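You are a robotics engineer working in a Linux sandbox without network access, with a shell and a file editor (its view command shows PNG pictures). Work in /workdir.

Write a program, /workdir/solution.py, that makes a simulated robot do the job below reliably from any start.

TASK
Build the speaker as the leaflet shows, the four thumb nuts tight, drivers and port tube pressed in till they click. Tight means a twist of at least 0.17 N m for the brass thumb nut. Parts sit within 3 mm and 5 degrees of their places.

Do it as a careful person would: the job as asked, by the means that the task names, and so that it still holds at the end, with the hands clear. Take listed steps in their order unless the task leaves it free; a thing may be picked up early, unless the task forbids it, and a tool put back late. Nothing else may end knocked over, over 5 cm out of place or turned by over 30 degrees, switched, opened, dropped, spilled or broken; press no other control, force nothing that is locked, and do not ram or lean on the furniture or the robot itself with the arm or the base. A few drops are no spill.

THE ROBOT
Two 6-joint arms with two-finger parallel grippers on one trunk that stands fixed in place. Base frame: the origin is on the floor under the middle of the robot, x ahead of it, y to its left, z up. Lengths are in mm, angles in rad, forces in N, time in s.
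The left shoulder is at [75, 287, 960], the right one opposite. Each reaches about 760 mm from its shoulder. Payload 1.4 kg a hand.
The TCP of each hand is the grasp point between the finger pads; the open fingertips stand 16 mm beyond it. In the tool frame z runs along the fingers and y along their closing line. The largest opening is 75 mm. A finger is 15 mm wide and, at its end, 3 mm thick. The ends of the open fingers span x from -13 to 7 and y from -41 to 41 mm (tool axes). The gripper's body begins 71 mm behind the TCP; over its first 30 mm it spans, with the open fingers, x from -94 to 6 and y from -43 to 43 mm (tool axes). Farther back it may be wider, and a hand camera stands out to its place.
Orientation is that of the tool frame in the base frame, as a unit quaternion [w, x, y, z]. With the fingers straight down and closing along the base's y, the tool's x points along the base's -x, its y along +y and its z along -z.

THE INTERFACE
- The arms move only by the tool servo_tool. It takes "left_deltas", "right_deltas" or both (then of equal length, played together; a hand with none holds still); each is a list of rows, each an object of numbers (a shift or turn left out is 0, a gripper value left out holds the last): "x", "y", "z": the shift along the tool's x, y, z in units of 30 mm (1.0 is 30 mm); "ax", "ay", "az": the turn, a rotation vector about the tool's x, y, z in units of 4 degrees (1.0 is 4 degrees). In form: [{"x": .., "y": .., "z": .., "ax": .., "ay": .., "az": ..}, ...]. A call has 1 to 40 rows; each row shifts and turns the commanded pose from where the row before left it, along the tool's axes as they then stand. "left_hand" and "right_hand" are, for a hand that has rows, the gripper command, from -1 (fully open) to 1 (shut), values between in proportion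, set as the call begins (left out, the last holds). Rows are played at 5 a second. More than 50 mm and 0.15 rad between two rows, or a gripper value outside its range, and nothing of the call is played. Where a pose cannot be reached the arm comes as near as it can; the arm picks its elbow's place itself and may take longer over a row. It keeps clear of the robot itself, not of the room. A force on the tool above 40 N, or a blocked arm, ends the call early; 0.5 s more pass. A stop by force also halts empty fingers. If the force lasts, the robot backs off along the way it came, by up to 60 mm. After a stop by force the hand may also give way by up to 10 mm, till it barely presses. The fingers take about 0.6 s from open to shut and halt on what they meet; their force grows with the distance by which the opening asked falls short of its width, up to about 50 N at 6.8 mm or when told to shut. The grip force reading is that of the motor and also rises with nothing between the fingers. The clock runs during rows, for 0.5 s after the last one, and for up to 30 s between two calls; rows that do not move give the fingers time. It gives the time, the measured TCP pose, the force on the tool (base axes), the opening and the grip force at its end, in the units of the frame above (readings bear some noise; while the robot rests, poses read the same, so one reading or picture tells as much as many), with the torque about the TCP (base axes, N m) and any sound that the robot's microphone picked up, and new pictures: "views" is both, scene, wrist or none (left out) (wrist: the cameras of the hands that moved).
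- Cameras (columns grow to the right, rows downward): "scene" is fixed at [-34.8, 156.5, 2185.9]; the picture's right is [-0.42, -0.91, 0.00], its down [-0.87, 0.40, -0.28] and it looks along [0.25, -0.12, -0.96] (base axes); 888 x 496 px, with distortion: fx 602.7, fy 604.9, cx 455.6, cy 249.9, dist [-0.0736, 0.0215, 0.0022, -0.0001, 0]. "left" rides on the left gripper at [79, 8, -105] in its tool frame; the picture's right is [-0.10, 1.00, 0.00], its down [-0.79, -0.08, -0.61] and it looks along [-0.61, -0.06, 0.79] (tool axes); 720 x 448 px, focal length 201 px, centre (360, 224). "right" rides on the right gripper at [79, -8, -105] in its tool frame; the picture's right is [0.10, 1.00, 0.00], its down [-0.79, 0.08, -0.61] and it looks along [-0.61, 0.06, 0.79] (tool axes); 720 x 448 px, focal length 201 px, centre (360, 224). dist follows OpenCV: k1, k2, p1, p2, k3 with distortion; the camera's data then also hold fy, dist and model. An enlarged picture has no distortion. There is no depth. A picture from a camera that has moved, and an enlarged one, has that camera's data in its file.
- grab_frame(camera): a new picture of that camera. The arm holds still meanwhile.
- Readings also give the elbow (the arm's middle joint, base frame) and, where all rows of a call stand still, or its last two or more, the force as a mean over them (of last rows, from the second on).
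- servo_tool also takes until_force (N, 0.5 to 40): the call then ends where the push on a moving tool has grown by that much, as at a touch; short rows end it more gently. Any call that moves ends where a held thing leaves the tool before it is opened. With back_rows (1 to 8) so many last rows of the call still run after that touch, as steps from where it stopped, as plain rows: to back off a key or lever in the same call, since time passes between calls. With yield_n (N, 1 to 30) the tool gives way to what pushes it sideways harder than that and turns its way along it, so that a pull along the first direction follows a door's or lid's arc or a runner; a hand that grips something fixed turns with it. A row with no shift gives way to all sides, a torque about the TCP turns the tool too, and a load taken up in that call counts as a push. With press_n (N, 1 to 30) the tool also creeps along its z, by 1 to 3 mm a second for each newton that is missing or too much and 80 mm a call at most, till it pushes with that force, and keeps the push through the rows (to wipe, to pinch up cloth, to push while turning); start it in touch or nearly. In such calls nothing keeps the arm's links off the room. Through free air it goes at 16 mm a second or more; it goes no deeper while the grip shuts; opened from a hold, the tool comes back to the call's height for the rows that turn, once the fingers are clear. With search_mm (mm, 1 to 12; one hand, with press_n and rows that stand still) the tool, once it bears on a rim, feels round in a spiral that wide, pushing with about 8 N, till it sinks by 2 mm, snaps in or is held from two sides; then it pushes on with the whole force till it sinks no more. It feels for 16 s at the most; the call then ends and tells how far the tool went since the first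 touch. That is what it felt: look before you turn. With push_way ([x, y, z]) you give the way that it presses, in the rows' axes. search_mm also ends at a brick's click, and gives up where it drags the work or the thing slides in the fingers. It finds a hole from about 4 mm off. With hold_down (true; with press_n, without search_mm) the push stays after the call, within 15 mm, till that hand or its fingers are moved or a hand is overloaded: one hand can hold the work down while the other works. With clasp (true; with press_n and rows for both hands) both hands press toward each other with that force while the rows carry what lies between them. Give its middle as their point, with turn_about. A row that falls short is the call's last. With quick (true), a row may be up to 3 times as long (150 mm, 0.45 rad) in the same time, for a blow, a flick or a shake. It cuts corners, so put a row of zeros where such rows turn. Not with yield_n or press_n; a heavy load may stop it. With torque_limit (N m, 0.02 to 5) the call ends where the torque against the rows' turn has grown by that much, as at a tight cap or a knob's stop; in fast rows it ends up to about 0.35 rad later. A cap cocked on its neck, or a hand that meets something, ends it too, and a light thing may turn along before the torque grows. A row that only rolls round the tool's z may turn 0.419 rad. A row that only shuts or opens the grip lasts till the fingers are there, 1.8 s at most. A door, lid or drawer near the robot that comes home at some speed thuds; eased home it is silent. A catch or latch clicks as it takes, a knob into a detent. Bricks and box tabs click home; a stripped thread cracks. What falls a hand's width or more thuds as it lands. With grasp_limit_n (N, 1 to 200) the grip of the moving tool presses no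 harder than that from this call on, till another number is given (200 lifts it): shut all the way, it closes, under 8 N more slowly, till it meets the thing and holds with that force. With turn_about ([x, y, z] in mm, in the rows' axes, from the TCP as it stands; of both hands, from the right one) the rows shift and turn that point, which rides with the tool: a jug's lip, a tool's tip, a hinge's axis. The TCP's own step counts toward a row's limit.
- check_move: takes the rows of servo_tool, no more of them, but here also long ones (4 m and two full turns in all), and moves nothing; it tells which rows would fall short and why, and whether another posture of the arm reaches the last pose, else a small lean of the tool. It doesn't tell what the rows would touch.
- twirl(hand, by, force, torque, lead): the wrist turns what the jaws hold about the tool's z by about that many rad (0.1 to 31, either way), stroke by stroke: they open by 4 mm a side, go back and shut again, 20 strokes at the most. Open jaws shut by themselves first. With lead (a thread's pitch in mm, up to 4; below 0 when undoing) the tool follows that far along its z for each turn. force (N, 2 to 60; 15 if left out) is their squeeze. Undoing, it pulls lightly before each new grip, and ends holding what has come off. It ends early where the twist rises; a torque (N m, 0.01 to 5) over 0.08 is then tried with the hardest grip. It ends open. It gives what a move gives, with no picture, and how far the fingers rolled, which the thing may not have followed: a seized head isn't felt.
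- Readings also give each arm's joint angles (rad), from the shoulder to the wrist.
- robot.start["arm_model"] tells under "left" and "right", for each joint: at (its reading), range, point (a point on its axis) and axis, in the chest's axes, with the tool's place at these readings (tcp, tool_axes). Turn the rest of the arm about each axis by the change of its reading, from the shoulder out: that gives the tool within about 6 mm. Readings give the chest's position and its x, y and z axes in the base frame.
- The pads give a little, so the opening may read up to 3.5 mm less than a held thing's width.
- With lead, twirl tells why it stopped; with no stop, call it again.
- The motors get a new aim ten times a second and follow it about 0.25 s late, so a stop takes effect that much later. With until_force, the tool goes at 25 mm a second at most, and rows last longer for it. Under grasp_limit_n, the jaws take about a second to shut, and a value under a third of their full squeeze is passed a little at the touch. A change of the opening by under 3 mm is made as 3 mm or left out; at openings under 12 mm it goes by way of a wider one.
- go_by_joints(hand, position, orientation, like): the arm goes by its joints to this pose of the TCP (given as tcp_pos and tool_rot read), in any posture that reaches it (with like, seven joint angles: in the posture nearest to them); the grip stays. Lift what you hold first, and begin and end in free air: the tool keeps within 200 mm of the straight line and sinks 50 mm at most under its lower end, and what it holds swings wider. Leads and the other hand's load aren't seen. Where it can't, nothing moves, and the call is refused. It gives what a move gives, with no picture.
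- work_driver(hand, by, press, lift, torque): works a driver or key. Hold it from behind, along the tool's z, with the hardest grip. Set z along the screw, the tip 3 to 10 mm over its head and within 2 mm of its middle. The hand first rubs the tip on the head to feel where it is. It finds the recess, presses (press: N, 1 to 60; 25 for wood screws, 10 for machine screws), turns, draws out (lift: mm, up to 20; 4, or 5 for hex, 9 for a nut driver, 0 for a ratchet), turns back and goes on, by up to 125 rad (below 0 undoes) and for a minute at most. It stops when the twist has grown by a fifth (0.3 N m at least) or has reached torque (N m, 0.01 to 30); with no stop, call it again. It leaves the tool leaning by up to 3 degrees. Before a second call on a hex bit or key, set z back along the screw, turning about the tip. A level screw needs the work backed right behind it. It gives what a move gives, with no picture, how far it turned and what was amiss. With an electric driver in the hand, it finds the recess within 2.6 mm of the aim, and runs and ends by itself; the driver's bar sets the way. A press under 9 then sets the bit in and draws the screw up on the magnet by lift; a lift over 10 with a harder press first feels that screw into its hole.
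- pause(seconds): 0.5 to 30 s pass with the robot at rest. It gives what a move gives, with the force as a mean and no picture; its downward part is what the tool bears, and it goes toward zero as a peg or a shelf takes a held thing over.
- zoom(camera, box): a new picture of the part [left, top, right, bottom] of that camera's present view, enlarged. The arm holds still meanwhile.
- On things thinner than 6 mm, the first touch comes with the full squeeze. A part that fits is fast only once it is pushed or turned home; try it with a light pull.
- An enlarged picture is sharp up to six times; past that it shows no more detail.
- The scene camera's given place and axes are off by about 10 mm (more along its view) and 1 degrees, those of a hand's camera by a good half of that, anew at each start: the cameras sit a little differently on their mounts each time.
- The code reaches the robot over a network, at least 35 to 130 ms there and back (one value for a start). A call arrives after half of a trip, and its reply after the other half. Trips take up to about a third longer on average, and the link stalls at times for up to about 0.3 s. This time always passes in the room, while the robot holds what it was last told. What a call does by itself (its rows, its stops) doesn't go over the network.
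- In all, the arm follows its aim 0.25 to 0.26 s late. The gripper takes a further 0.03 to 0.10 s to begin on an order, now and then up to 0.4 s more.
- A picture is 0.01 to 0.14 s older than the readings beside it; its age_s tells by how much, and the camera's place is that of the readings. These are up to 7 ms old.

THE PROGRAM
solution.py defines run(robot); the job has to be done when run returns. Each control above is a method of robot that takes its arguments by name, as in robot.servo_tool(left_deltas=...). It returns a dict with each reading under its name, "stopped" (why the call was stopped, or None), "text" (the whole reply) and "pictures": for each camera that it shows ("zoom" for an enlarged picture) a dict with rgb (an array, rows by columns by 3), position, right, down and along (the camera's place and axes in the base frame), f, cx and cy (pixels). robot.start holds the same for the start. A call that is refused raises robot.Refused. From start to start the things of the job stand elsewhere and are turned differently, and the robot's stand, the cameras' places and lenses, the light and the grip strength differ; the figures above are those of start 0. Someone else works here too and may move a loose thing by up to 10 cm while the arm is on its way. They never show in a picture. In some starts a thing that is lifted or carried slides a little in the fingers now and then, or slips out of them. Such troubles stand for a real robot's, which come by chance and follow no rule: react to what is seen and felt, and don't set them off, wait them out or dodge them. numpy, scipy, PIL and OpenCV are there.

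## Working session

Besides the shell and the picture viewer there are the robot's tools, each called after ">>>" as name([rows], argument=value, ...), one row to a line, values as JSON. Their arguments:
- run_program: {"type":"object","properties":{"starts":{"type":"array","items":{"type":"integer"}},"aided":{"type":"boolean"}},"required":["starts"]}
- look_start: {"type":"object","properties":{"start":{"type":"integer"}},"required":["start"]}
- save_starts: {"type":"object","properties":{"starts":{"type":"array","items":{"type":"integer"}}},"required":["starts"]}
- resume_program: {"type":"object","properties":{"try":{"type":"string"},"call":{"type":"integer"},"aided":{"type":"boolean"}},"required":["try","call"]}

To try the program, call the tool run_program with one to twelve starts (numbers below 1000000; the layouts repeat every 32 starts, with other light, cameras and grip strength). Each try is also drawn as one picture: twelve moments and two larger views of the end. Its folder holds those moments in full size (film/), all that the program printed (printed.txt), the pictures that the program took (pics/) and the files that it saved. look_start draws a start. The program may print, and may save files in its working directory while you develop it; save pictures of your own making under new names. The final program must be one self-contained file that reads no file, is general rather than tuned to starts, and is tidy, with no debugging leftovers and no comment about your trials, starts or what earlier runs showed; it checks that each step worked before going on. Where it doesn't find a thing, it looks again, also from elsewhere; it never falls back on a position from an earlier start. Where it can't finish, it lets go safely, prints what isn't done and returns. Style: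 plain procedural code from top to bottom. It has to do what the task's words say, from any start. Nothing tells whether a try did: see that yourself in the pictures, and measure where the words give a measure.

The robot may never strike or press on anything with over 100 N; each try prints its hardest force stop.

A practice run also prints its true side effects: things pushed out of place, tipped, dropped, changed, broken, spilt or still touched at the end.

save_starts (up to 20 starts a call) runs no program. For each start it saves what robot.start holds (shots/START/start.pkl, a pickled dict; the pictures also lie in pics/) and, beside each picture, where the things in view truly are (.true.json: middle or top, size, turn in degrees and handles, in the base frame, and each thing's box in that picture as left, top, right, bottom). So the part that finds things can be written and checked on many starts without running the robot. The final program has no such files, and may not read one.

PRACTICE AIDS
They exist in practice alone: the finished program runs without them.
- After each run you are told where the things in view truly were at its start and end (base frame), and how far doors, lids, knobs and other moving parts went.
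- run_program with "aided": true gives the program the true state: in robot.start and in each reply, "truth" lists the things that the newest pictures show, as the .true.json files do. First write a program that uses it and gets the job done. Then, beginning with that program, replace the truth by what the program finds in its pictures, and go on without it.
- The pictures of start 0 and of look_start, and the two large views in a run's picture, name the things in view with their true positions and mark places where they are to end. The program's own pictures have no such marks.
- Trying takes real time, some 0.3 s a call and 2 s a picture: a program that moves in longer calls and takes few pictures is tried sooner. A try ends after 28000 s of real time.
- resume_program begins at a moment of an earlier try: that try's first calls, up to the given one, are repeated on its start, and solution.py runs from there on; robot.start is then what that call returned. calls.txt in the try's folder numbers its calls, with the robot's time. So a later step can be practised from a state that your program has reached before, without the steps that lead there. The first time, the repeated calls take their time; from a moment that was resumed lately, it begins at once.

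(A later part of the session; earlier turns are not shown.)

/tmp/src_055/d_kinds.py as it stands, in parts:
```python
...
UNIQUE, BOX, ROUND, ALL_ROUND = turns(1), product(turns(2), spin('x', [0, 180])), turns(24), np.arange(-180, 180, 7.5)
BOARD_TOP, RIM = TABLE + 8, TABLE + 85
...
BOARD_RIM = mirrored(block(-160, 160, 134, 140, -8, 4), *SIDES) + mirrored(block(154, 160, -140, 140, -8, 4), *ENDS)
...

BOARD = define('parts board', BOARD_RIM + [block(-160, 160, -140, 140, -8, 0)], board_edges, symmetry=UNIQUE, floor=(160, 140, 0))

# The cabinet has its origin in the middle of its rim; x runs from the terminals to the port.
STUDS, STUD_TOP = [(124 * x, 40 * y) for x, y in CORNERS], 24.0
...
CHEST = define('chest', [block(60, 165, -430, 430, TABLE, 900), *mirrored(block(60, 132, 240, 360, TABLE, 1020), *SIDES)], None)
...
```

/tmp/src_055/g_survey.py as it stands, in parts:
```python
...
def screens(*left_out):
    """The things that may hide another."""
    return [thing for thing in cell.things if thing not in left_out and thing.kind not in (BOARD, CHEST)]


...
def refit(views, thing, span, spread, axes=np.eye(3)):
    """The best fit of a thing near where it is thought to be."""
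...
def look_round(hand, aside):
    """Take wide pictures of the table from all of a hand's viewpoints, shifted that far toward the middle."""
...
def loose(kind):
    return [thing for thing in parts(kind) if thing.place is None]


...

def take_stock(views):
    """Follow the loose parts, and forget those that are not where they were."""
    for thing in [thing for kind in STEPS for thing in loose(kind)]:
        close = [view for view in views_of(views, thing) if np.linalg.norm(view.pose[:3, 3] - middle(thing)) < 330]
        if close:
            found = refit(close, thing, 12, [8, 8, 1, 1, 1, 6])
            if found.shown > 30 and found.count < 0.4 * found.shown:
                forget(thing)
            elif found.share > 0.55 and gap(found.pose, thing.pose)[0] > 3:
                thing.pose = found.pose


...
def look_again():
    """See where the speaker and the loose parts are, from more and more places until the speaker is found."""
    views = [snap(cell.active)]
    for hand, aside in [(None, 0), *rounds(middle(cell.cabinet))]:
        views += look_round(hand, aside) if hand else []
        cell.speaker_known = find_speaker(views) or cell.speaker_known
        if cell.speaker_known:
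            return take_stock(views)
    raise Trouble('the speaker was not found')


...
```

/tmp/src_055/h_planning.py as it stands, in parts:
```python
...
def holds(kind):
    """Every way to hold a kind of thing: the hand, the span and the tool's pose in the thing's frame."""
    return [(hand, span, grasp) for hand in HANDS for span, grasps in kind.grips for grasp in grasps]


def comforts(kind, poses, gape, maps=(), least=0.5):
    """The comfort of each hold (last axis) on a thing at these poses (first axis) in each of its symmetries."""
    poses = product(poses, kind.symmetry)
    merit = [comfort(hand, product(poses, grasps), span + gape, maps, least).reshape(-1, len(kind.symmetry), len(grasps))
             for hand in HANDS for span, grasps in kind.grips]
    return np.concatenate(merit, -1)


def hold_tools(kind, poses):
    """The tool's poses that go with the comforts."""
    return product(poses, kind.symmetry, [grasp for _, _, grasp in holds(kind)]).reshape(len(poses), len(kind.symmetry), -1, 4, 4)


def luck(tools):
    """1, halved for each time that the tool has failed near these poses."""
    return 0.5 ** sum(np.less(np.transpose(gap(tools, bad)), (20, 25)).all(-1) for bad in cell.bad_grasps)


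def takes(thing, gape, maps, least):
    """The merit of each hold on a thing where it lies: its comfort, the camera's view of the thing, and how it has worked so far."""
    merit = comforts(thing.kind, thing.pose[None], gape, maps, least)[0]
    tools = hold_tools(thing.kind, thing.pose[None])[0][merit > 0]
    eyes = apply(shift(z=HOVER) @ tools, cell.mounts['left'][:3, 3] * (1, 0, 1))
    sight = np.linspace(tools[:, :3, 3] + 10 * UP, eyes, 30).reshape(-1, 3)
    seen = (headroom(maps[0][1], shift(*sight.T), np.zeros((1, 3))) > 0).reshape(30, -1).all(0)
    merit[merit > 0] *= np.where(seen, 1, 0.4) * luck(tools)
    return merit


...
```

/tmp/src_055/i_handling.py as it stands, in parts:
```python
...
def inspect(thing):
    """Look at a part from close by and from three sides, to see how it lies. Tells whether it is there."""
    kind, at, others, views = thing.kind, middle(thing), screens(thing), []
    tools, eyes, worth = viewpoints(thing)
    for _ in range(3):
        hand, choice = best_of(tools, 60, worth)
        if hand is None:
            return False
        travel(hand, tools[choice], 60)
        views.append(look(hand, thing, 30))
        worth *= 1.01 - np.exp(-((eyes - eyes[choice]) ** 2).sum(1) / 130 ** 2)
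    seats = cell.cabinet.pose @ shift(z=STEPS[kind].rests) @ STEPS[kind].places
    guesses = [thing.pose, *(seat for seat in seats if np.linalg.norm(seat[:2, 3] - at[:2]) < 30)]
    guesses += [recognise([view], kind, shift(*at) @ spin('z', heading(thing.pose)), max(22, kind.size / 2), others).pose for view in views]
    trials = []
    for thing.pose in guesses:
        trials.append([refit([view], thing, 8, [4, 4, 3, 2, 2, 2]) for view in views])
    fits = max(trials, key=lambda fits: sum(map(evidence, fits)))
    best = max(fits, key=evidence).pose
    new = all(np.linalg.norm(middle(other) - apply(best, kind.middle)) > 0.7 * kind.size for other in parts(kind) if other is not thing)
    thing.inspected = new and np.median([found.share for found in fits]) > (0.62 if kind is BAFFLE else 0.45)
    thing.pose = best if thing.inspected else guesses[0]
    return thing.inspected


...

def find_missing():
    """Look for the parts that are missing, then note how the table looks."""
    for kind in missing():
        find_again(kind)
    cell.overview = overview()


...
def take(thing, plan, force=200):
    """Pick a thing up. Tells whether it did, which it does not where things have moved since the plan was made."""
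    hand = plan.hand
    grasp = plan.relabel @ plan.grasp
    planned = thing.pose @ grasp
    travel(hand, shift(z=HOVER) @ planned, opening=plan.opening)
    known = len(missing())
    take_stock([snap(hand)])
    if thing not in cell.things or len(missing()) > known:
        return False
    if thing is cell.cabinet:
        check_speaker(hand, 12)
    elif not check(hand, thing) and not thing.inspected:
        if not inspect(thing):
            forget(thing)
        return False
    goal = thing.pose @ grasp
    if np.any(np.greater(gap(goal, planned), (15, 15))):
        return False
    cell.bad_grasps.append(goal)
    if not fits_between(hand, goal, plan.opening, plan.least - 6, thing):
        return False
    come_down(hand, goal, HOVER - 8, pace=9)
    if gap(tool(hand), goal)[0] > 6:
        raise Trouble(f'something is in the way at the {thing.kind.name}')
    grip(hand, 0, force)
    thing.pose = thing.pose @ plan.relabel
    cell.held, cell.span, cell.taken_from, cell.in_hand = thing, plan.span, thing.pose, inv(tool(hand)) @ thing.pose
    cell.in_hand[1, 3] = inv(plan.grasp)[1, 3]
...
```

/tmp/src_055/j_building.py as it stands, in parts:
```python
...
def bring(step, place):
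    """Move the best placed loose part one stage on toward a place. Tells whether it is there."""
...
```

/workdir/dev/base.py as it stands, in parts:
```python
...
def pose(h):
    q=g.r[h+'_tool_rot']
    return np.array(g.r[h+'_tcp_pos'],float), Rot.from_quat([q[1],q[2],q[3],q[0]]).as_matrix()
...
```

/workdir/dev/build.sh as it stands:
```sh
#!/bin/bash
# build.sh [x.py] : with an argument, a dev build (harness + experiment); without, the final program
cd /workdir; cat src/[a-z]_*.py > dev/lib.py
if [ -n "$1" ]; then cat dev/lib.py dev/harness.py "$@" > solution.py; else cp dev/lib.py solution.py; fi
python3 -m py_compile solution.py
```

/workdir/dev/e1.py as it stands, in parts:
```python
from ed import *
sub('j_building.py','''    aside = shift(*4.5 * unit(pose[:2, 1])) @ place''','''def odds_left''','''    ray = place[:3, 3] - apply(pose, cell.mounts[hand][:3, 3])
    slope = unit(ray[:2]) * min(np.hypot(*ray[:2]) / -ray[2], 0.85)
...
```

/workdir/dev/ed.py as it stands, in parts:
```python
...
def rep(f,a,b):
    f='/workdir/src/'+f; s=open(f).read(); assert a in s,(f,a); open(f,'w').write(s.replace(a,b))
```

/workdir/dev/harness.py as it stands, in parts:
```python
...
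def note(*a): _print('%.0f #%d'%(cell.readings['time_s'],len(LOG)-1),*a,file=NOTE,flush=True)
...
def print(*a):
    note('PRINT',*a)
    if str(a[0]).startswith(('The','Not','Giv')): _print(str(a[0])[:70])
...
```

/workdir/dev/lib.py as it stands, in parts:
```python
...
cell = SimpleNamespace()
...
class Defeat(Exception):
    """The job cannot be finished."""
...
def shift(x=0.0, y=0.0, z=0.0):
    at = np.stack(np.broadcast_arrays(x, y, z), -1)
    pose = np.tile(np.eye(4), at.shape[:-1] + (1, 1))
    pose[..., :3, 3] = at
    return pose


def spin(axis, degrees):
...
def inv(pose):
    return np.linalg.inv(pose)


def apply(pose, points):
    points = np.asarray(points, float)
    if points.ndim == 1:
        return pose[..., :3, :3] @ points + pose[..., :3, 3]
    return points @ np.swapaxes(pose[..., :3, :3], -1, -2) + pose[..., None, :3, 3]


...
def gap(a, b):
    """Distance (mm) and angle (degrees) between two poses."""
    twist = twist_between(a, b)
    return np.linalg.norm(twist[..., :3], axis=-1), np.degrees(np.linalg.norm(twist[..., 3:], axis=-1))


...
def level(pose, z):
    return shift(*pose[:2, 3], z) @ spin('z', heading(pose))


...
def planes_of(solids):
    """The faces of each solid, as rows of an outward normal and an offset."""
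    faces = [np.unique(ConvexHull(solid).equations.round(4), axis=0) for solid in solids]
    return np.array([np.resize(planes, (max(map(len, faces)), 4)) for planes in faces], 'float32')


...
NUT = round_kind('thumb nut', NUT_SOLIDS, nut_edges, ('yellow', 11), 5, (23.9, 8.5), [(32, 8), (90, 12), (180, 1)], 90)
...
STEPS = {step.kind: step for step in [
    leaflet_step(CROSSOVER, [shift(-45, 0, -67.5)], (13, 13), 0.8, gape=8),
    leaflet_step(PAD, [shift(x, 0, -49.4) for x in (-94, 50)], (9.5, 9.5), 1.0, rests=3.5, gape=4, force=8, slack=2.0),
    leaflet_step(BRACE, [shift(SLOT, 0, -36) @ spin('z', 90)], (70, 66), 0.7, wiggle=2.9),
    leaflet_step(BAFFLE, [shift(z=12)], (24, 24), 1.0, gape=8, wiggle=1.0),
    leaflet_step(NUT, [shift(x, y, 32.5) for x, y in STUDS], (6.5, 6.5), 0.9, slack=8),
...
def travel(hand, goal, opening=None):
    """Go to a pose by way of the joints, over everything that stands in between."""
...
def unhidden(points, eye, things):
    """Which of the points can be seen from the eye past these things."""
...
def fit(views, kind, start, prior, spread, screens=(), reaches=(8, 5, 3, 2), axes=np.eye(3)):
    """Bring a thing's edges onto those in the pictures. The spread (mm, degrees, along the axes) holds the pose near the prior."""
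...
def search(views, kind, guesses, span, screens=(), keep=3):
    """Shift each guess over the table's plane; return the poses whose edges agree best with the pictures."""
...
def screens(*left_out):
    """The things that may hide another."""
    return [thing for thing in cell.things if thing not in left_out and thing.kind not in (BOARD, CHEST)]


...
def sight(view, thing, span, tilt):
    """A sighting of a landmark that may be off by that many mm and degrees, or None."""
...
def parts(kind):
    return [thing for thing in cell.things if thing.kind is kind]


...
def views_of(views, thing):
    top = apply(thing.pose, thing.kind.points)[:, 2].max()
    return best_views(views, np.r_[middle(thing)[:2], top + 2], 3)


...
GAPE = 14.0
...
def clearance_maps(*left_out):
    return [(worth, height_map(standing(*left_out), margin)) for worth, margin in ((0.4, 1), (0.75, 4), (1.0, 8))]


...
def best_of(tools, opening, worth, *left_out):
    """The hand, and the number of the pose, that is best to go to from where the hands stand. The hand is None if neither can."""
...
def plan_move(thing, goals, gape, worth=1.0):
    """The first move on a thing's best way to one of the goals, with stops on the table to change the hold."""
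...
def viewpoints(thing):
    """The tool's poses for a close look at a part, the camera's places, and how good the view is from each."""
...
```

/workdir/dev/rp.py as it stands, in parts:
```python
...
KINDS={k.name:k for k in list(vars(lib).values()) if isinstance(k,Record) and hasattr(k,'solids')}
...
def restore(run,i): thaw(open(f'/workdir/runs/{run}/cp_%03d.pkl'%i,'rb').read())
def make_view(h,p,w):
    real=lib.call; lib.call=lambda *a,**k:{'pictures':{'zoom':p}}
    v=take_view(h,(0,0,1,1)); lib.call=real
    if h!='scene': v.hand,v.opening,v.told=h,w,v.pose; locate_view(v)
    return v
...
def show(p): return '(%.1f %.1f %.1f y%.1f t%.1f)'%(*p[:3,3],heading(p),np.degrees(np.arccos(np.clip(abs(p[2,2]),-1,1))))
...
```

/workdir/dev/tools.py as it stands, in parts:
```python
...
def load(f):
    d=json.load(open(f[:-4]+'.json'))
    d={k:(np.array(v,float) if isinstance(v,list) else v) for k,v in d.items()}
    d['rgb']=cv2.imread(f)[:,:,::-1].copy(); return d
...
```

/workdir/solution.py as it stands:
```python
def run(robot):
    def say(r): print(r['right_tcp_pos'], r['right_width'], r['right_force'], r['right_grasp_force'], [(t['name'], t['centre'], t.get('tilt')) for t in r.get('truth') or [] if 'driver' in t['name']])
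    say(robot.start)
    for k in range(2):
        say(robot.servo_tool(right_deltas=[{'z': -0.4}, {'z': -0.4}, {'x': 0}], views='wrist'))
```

```bash
cd /workdir && cat > dev/t1.py <<'E'
from ed import rep
rep('d_kinds.py', """symmetry=UNIQUE, floor=(160, 140, 0))
""", """symmetry=UNIQUE, floor=(160, 140, 0))
BOARD.planes = planes_of(BOARD_RIM)
""")
rep('g_survey.py', "thing.kind not in (BOARD, CHEST)]", "thing.kind is not CHEST]")
rep('h_planning.py', '''def takes(thing, gape, maps, least):
    """The merit of each hold on a thing where it lies: its comfort, the camera's view of the thing, and how it has worked so far."""
    merit = comforts(thing.kind, thing.pose[None], gape, maps, least)[0]
    tools = hold_tools(thing.kind, thing.pose[None])[0][merit > 0]
''', '''def catches_rim(tools, openings):
    """Whether the fingertips, as they close from these openings, might pinch a board's rim as well."""
    tips = (tools @ shift(y=np.linspace(-0.5, 0.5, 15)[:, None] * openings, z=16))[..., :3, 3]
    on_boards = np.array([apply(inv(board.pose), tips) for board in cell.boards])
    from_rim = np.abs((np.abs(on_boards[..., :2]) - (157, 137)).max(-1))
    return ((from_rim < 5) & (on_boards[..., 2] < 8.5)).any((0, 1))


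def takes(thing, gape, maps, least):
    """The merit of each hold on a thing where it lies: its comfort, the camera's view of the thing, and how it has worked so far."""
    merit = comforts(thing.kind, thing.pose[None], gape, maps, least)[0]
    tools = hold_tools(thing.kind, thing.pose[None])[0][merit > 0]
    openings = np.array([span + gape for _, span, _ in holds(thing.kind)])[np.nonzero(merit > 0)[1]]
''')
rep('h_planning.py', "merit[merit > 0] *= np.where(seen, 1, 0.4) * luck(tools)", "merit[merit > 0] *= np.where(seen, 1, 0.4) * np.where(catches_rim(tools, openings), 0.15, 1) * luck(tools)")
rep('i_handling.py', """    planned = thing.pose @ grasp
    travel(""", """    planned = thing.pose @ grasp
    cell.bad_grasps.append(planned)
    travel(""")
rep('i_handling.py', """    cell.bad_grasps.append(goal)
    if not fits_between""", """    if not fits_between""")
rep('i_handling.py', """        views += look_round(hand, aside)
        leads =""", """        views += look_round(hand, aside)
        follow_boards(views)
        leads =""")
rep('g_survey.py', '''def take_stock(views):''', '''def follow_boards(views):
    """Note where a board lies if it has been shifted."""
    for board in cell.boards:
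        found = refit(views, board, 60, [60, 60, 1, 0.1, 0.1, 6])
        if found.share > 0.5 and gap(found.pose, board.pose)[0] > 5:
            board.pose = level(found.pose, BOARD_TOP)


def take_stock(views):''')
rep('j_building.py', """    find_missing()
    if not loose(step.kind):
        raise Defeat(f'a {step.kind.name} was not found')
    return bring(step, place)
""", """    for _ in range(3):
        find_missing()
        if loose(step.kind):
            return bring(step, place)
    raise Defeat(f'a {step.kind.name} was not found')
""")
E
cd dev && python3 t1.py && cd .. && dev/build.sh && python3 dev/lint.py; cat dev/sv.py; ls runs/057_start411/pics | head -8; cat runs/057_start411/pics/330_zoom.json
```

```text
stored only []
max len 166 over 140: 23 lines 2019
from rp import *
import json,sys,time,resource
def survey_views(run):
    d=f'/workdir/runs/{run}/pics'
    def pic(f):
        p=json.load(open(f[:-3]+'json')); p['rgb']=cv2.imread(f)[:,:,::-1].copy(); return p
    files=sorted(glob.glob(d+'/*_zoom.png'),key=lambda f:int(f.split('/')[-1].split('_')[0]))[:14]
    r0=log('031_start34')[0][0]
    cell.readings=r0['state']; cell.mounts={h:inv(read_tool(h))@camera_of(r0['pics'][h]) for h in HANDS}
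    try:
        L,E=log(run); ws=[e['state'][e['kw']['camera']+'_width'] for e in E[:14]]; cell.readings=L[0]['state']; cell.mounts={h:inv(read_tool(h))@camera_of(L[0]['pics'][h]) for h in HANDS}
    except FileNotFoundError: ws=([74.9]+[0]*6)*2
    cell.flaws={h:FLAWS_USUAL.copy() for h in HANDS}; cell.things=[]; cell.lost={}; lib.overview=lambda:None; cell.fingertips={}; cell.held=None; new_thing(CHEST,np.eye(4)); V=[]
    for k,(f,w) in enumerate(zip(files,ws)):
        h=HANDS[k//7]; v=make_view(h,pic(f),w)
        if k%7==0:
            cell.fingertips[h],_=find_fingertips(v); cell.flaws[h][15:18]=FINGERTIPS-apply(cell.mounts[h],cell.fingertips[h])
        else: V.append(v)
    return V
if __name__=='__main__':
    for run in sys.argv[1:]:
        t=time.time(); V=survey_views(run); find_everything(V)
        truth=log(run)[0][0]['r'].get('truth') or []; out=''
        if truth:
            mine=[t for t in cell.things if t.kind in STEPS or t.kind is CABINET]
            pairs=[(t,min((x for x in truth if x['name'].endswith(t.kind.name)),key=lambda x:np.linalg.norm(np.array(x['centre'])-middle(t)),default=None)) for t in mine]
            pairs=[p for p in pairs if p[1]]
            A=np.array([np.r_[middle(t)[:2],1] for t,_ in pairs]); B=np.array([x['centre'] for _,x in pairs])-np.array([middle(t) for t,_ in pairs])
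            E=B-A@np.linalg.lstsq(A,B,rcond=None)[0]
            for (t,x),e in zip(pairs,E):
                tilt=180-tilt_of(t.pose); turn=(heading(t.pose)-x['yaw']+180)%360-180
                if np.linalg.norm(e)>6 or abs(tilt-x['tilt'])>12 or t.kind.symmetry is UNIQUE and abs(turn)>10: out+=' %s %s t%d/%d turn %d;'%(t.kind.name,np.round(e),tilt,x['tilt'],turn)
        print(run,'missing',[k.name for k in missing()],out,flush=True)
000_left.json
000_left.png
000_right.json
000_right.png
000_scene.json
000_scene.png
004_zoom.json
004_zoom.png
{"position": [198.0, -209.2, 1094.7], "right": [-0.0781, 0.9969, -0.0168], "down": [0.7169, 0.0678, 0.6938], "along": [0.6928, 0.0421, -0.7199], "f": 200.9, "cx": 360.0, "cy": 224.0, "age_s": 0.055}
```

```bash
cd /workdir/dev && (python3 sv.py $(cd ../runs; ls -d 056_* | head -6) > /tmp/sv1.txt 2>&1 &) ; cat > t2.py <<'E'
from rp import *
import json,time
run='058_start411'
for cp in (267,294):
    restore(run,cp); cell.overview=None
    nut=sorted(loose(NUT),key=lambda t:t.pose[0,3])[0]
    place=[p for p in STEPS[NUT].places if not any(t.place is not None and np.abs(t.place-p)[:2,3].max()<1 for t in parts(NUT))][0]
    t=time.time(); p=plan_move(nut,(cell.cabinet.pose@place)[None],10)
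    print(cp,show(nut.pose),p.hand,show(nut.pose@p.relabel@p.grasp),'merit %.2f'%p.merit,p.final,time.time()-t)
d='/workdir/runs/057_start411/pics/'
def pic(n):
    p=json.load(open(d+'%03d_zoom.json'%n)); p['rgb']=cv2.imread(d+'%03d_zoom.png'%n)[:,:,::-1].copy(); return p
V=[make_view('right',pic(n),0) for n in (330,332,334,337,339,341)]
print([show(b.pose) for b in cell.boards])
for b in cell.boards:
    t=time.time(); f=refit(V,b,60,[60,60,1,0.1,0.1,6]); print(show(f.pose),f.share,f.count,time.time()-t)
nut=loose(NUT)[0]
for tag in ('stale','followed'):
    v=make_view('right',pic(313),38); f=refit([v],nut,12,[8,8,1,1,1,6]); print(tag,f.shown,f.count,len(views_of([v],nut)))
    tools,eyes,worth=viewpoints(nut); h,c=best_of(tools,60,worth); print(h,show(tools[c]),eyes[c],unhidden(apply(nut.pose,NUT.points[::9]),eyes[c],screens(nut)).mean())
    follow_boards(V)
E
python3 t2.py; sleep 100; cat /tmp/sv1.txt
```

```text
267 (373.0 -532.8 763.1 y4.9 t0.5) right (372.5 -531.3 770.0 y109.9 t7.7) merit 0.98 True 0.573094367980957
294 (618.2 -434.1 755.3 y3.2 t1.5) right (612.1 -434.5 760.5 y-177.4 t31.1) merit 0.21 True 7.3880934715271
['(448.8 240.8 748.0 y-0.8 t0.0)', '(444.9 -405.0 748.0 y2.2 t0.0)']
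(448.3 240.7 749.2 y-0.7 t0.1) 0.8485895403263606 1426.479017288612 0.37146496772766113
(458.6 -383.0 751.9 y-0.5 t0.1) 0.5137377447889814 874.3816416308464 0.3713960647583008
stale 69 26.257880944893582 1
right (597.2 -397.3 808.2 y120.0 t35.0) [ 535.   -289.59  848.72] 1.0
followed 58 25.807888789214335 1
right (577.5 -444.9 808.2 y-165.0 t35.0) [ 457.35 -477.05  848.72] 0.6666666666666666
056_start304 missing [] 
056_start305 missing [] 
056_start307 missing [] 
056_start309 missing [] 
```

```bash
cd /workdir/dev && cat > t2.py <<'E'
from rp import *
import json,time
run='058_start411'
restore(run,294); cell.overview=None
d='/workdir/runs/057_start411/pics/'
def pic(n):
    p=json.load(open(d+'%03d_zoom.json'%n)); p['rgb']=cv2.imread(d+'%03d_zoom.png'%n)[:,:,::-1].copy(); return p
V=[make_view('right',pic(n),0) for n in (330,332,334,337,339,341)]
b=cell.boards[1]; p0=b.pose
for span in (60,40,25,15):
    b.pose=p0
    for k in range(2):
        f=refit(V,b,span if k==0 else 15,[60,60,1,0.1,0.1,6]); print(span,k,show(f.pose),'%.2f'%f.share); b.pose=level(f.pose,BOARD_TOP)
b.pose=p0
for v in V:
    s=sight(v,b,60,3); print(s and show(v.pose@s.seen))
g=search(V,BOARD,p0@spin('z',[-3,0,3]),60,screens(b),3)
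for q in g:
    f=fit(V,BOARD,q,q,[60,60,1,0.1,0.1,6],screens(b),(20,12,8,5,3,2)); print(show(q),show(f.pose),f.share)
E
python3 t2.py; cat /tmp/sv1.txt
```

```text
60 0 (458.6 -383.0 751.9 y-0.5 t0.1) 0.51
60 1 (452.3 -382.3 756.8 y0.1 t0.2) 0.56
40 0 (457.5 -382.9 752.6 y-0.4 t0.1) 0.52
40 1 (452.3 -382.3 756.8 y0.1 t0.2) 0.56
25 0 (457.5 -382.9 752.6 y-0.4 t0.1) 0.52
25 1 (452.3 -382.3 756.8 y0.1 t0.2) 0.56
15 0 (451.4 -382.5 757.1 y0.4 t0.2) 0.57
15 1 (451.8 -382.2 757.0 y0.2 t0.2) 0.57
(450.2 -382.4 754.3 y0.2 t2.7)
(448.3 -382.2 755.4 y0.3 t2.8)
None
(452.4 -382.8 754.8 y-0.7 t1.4)
(447.0 -382.5 755.9 y-0.0 t3.4)
(447.7 -380.7 756.9 y0.4 t2.2)
(468.9 -387.0 748.0 y-0.8 t0.0) (452.6 -382.3 756.6 y0.1 t0.2) 0.5604398852393654
(468.9 -387.0 748.0 y2.2 t0.0) (452.6 -382.3 756.6 y0.1 t0.2) 0.5584831433846735
(474.9 -393.0 748.0 y5.2 t0.0) (452.6 -382.3 756.6 y0.1 t0.2) 0.5602783567761802
056_start304 missing [] 
056_start305 missing [] 
056_start307 missing [] 
056_start309 missing [] 
056_start311 missing []  thumb nut [1. 1. 1.] t6/27 turn -27;
```

```bash
cd /workdir/dev && cat > t1.py <<'E'
from ed import rep, sub
rep('i_handling.py', """        follow_boards(views)
""", "")
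rep('g_survey.py', '''def follow_boards(views):
    """Note where a board lies if it has been shifted."""
    for board in cell.boards:
        found = refit(views, board, 60, [60, 60, 1, 0.1, 0.1, 6])
        if found.share > 0.5 and gap(found.pose, board.pose)[0] > 5:
            board.pose = level(found.pose, BOARD_TOP)


''', '')
E
python3 t1.py; cd ..; dev/build.sh; cd dev; cat > t3.py <<'E'
import sys,lib
from lib import *
if sys.argv.pop(1)=='old':
    lib.screens=lambda *o:[t for t in cell.things if t not in o and t.kind not in (BOARD,CHEST)]
exec(open('sv.py').read())
E
R="$(cd ../runs; ls -d 056_* | tail -8) $(cd ../runs; ls -d 055_* | head -4)"; (python3 t3.py old $R > /tmp/sv_old.txt 2>&1 &); python3 t3.py new $R > /tmp/sv_new.txt 2>&1; sleep 5; paste -d'\n' /tmp/sv_old.txt /tmp/sv_new.txt
```

```text
056_start311 missing []  thumb nut [1. 1. 1.] t5/27 turn -26;
056_start311 missing []  thumb nut [0. 1. 1.] t7/27 turn -26;
056_start312 missing [] 
056_start312 missing [] 
056_start317 missing [] 
056_start317 missing [] 
056_start320 missing [] 
056_start320 missing [] 
056_start323 missing []  thumb nut [-0. -0. -0.] t9/30 turn 154;
056_start323 missing [] 
056_start328 missing [] 
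056_start328 missing [] 
056_start340 missing [] 
056_start340 missing [] 
056_start344 missing [] 
056_start344 missing [] 
055_start289 missing [] 
055_start289 missing [] 
055_start290 missing [] 
055_start290 missing [] 
055_start292 missing [] 
055_start292 missing [] 
055_start293 missing [] 
055_start293 missing [] 
```

```bash
cd /workdir/dev && cat > t2.py <<'E'
from rp import *
import sys,re,time
real=lib.catches_rim
for run in sys.argv[1:]:
    notes=open(f'/workdir/runs/{run}/note.txt').read().split('\n'); cp=None
    for line in notes:
        m=re.match(r'\d+ #(\d+) CHECKPOINT fill',line)
        if m: cp=int(m[1])
        m=re.match(r'\d+ #\d+ TAKE (.*?) \((\S+) (\S+) .*?\) (\w+) span (\S+) \((\S+) (\S+) (\S+) y(\S+) t(\S+)\) merit (\S+) (\w+)',line)
        if m and cp is not None and m[1]!='cabinet':
            restore(run,cp); cp=None; kind=KINDS[m[1]]
            near=[t for t in loose(kind) if np.hypot(t.pose[0,3]-float(m[2]),t.pose[1,3]-float(m[3]))<5]
            if not near: continue
            t=near[0]; maps=clearance_maps(t); out=[]
            for f in (lambda a,b:np.zeros(len(a),bool),real):
                lib.catches_rim=f; out.append(takes(t,GAPE,maps,0.5))
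            if (out[0]!=out[1]).any() and out[1].ravel()[out[0].argmax()]<out[0].max():
                print(run,m[1],show(t.pose),'best %.2f -> %.2f'%(out[0].max(),out[1].max()),'was',m[11],m[12],flush=True)
E
(python3 t2.py $(cd ../runs; ls -d 055_*) > /tmp/a.txt 2>&1 &); python3 t2.py $(cd ../runs; ls -d 056_*) > /tmp/b.txt 2>&1; sleep 10; cat /tmp/a.txt /tmp/b.txt
```

```text
055_start289 thumb nut (324.4 -251.0 763.3 y5.1 t0.2) best 1.00 -> 0.63 was 0.98 final
055_start289 thumb nut (430.8 -502.4 762.6 y6.3 t3.6) best 0.99 -> 0.95 was 0.96 final
055_start292 thumb nut (292.6 -431.6 762.7 y-2.3 t3.0) best 1.00 -> 0.97 was 0.47 final
055_start293 thumb nut (249.5 -359.7 762.8 y-5.4 t2.3) best 0.96 -> 0.89 was 0.94 final
055_start295 thumb nut (340.2 -478.3 762.8 y-3.7 t0.8) best 1.00 -> 0.99 was 0.68 final
055_start300 thumb nut (281.6 -342.6 762.8 y-9.9 t1.1) best 0.99 -> 0.99 was 0.98 final
055_start301 thumb nut (289.7 -383.5 762.8 y8.0 t2.5) best 1.00 -> 0.96 was 0.31 stop
055_start302 thumb nut (319.6 -95.2 762.8 y-3.4 t3.5) best 0.97 -> 0.93 was 0.90 final
056_start305 thumb nut (305.7 -282.3 762.7 y-4.1 t2.4) best 1.00 -> 1.00 was 0.98 final
056_start309 thumb nut (289.3 -288.8 762.0 y-1.3 t3.0) best 0.99 -> 0.70 was 0.64 final
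056_start309 thumb nut (236.6 -298.3 761.5 y5.7 t0.2) best 0.97 -> 0.46 was 0.95 final
056_start311 thumb nut (243.8 -432.5 756.5 y-2.8 t9.1) best 0.19 -> 0.03 was 0.06 stop
056_start320 thumb nut (491.3 -81.5 763.1 y3.7 t2.1) best 0.91 -> 0.88 was 0.28 stop
056_start323 thumb nut (461.8 -201.8 761.0 y2.0 t0.9) best 0.74 -> 0.69 was 0.35 final
056_start340 thumb nut (312.7 -203.4 763.4 y2.8 t1.3) best 0.99 -> 0.98 was 0.98 final
056_start340 thumb nut (310.5 -451.0 763.1 y-4.9 t1.6) best 1.00 -> 0.98 was 0.99 final
```

```bash
cd /workdir/dev && grep -nE "CHECKPOINT fill thumb|TAKE thumb|taken|FORGET|REPLAN|INSPECT|inspected|PRINT|SET DOWN" ../runs/056_start311/note.txt | cut -c1-190 | sed -n '12,60p'; cat > t2.py <<'E'
from rp import *
import sys,re,time
run='056_start311'
for cp in [int(m) for m in re.findall(r'#(\d+) CHECKPOINT fill thumb',open(f'/workdir/runs/{run}/note.txt').read())][-4:]:
    restore(run,cp)
    for nut in loose(NUT):
        if nut.pose[0,3]>260: continue
        place=[p for p in STEPS[NUT].places if not any(t.place is not None and np.abs(t.place-p)[:2,3].max()<1 for t in parts(NUT))][0]
        p=plan_move(nut,(cell.cabinet.pose@place)[None],10)
        print(cp,show(nut.pose),np.round(apply(inv(cell.boards[1].pose),nut.pose[:3,3])),p.hand,show(nut.pose@p.relabel@p.grasp),'merit %.2f ease %.2f least %.1f open %.0f'%(p.merit,p.ease,p.least,p.opening),p.final)
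E
python3 t2.py
```

```text
185:564 #257   taken F [-0.4  0.1 -0.7] T [ 0.04 -0.03 -0.01] w 22.6 g 56.2 
208:602 #280 CHECKPOINT fill thumb nut real 676 cpu 52
209:608 #282 TAKE thumb nut (390.9 -407.1 764.1 y3.8 t3.5) right span 23.9 (391.1 -406.0 771.1 y78.8 t4.1) merit 0.97 final (320.7 23.2 857.5 y45.4 t0.0)
212:620 #288   taken F [-0.7  0.  -1.3] T [-0.02 -0.03  0.03] w 21.5 g 55.8 
229:650 #306 CHECKPOINT fill thumb nut real 730 cpu 53
230:658 #308 TAKE thumb nut (603.0 -343.0 755.5 y-1.1 t2.8) right span 23.9 (598.8 -341.6 761.7 y164.7 t20.7) merit 0.43 final (384.2 -215.8 857.5 y30.2 t0.0)
234:671 #314   taken F [-0.1 -0.2 -1. ] T [-0.02  0.   -0.03] w 22.5 g 55.9 
251:696 #331 CHECKPOINT fill thumb nut real 772 cpu 54
252:703 #333 TAKE thumb nut (243.8 -432.5 756.5 y-2.8 t9.1) right span 23.9 (245.7 -423.2 764.0 y64.5 t42.0) merit 0.06 stop (350.7 -522.1 764.5 y0.0 t20.0)
254:713 #336 REPLAN
255:713 #336 CHECKPOINT fill thumb nut real 788 cpu 60
256:719 #338 TAKE thumb nut (241.2 -430.0 756.2 y-3.8 t25.6) right span 23.9 (245.7 -428.4 763.3 y-171.7 t14.3) merit 0.11 stop (302.8 -478.3 764.5 y45.0 t20.0)
259:735 #344   taken F [ 0.2  0.  -1.5] T [-0.06 -0.02  0.04] w 22.5 g 56.3 
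260:735 #344 SET DOWN (302.8 -478.3 764.5 y45.0 t20.0)
263:746 #352 CHECKPOINT fill thumb nut real 819 cpu 65
264:753 #354 TAKE thumb nut (308.1 -472.0 761.8 y52.1 t1.2) right span 23.9 (309.7 -472.7 768.7 y157.1 t8.7) merit 0.78 final (396.0 43.1 857.5 y-60.1 t0.0)
266:766 #360   taken F [-0.2  0.1  0. ] T [-0.02  0.    0.03] w 22.1 g 56.8 
319:1220 #533   taken F [-0.5 -0.6 -2. ] T [ 0.01 -0.02  0.01] w 56.6 g 55.6 
343:1276 #561 PRINT stopped in row 6 (right hand): the held thing left the tool; the commanded pose is now the measured one; trying again
345:1276 #561 FORGET woofer (417.4 -528.7 831.7 y-34.0 t0.7)
349:1285 #567 INSPECT woofer (450.0 -536.0 768.5 y0.0 t0.0)
354:1302 #573   inspected False (450.0 -536.0 768.5 y0.0 t0.0) up 1.00 TRUE ['385 2 826 y-156 t0', '438 -522 768 y-5 t0']
355:1302 #573 INSPECT woofer (386.0 -584.0 760.5 y0.0 t0.0)
360:1318 #579   inspected False (386.0 -584.0 760.5 y0.0 t0.0) up 1.00 TRUE ['385 2 826 y-156 t0', '438 -522 768 y-5 t0']
361:1318 #579 INSPECT woofer (417.1 -528.6 768.5 y0.0 t0.0)
366:1333 #585   inspected True (410.9 -529.0 768.2 y-38.6 t0.5) up 1.00 TRUE ['385 2 826 y-156 t0', '438 -522 768 y-5 t0']
369:1353 #593   taken F [-0.2  0.7 -2.6] T [ 0.01 -0.05  0.01] w 56.7 g 55.4 
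392:1406 #621   taken F [-0.2  0.1 -1.9] T [ 0.01  0.   -0.03] w 40.4 g 56.0 
415:1471 #650   taken F [ 0.2 -0.1 -0.3] T [ 0.01 -0.01 -0.02] w 35.8 g 55.9 
416:1471 #650 SET DOWN (349.0 -387.1 802.0 y-120.0 t0.0)
422:1504 #666   taken F [-2.6  0.1 -0.6] T [-0.02 -0.07 -0.01] w 36.7 g 55.9 
440:1542 #688 PRINT The speaker is built.
306 (243.8 -432.5 756.5 y-2.8 t9.1) [-173.  -15.    9.] right (239.8 -433.2 762.6 y-167.1 t23.9) merit 0.53 ease 0.57 least -2.5 open 38 True
331 (243.8 -432.5 756.5 y-2.8 t9.1) [-173.  -15.    9.] right (239.8 -433.2 762.6 y-167.1 t23.9) merit 0.45 ease 0.57 least -2.5 open 38 True
336 (241.2 -430.0 756.2 y-3.8 t25.6) [-175.  -13.    8.] right (245.7 -428.4 763.3 y-171.7 t14.3) merit 0.11 ease 0.33 least 0.5 open 38 False
```

```bash
cd /workdir && rm -rf /tmp/src_061 && cp -r src /tmp/src_061 && dev/build.sh dev/x0.py
```

```text
(no output)
```

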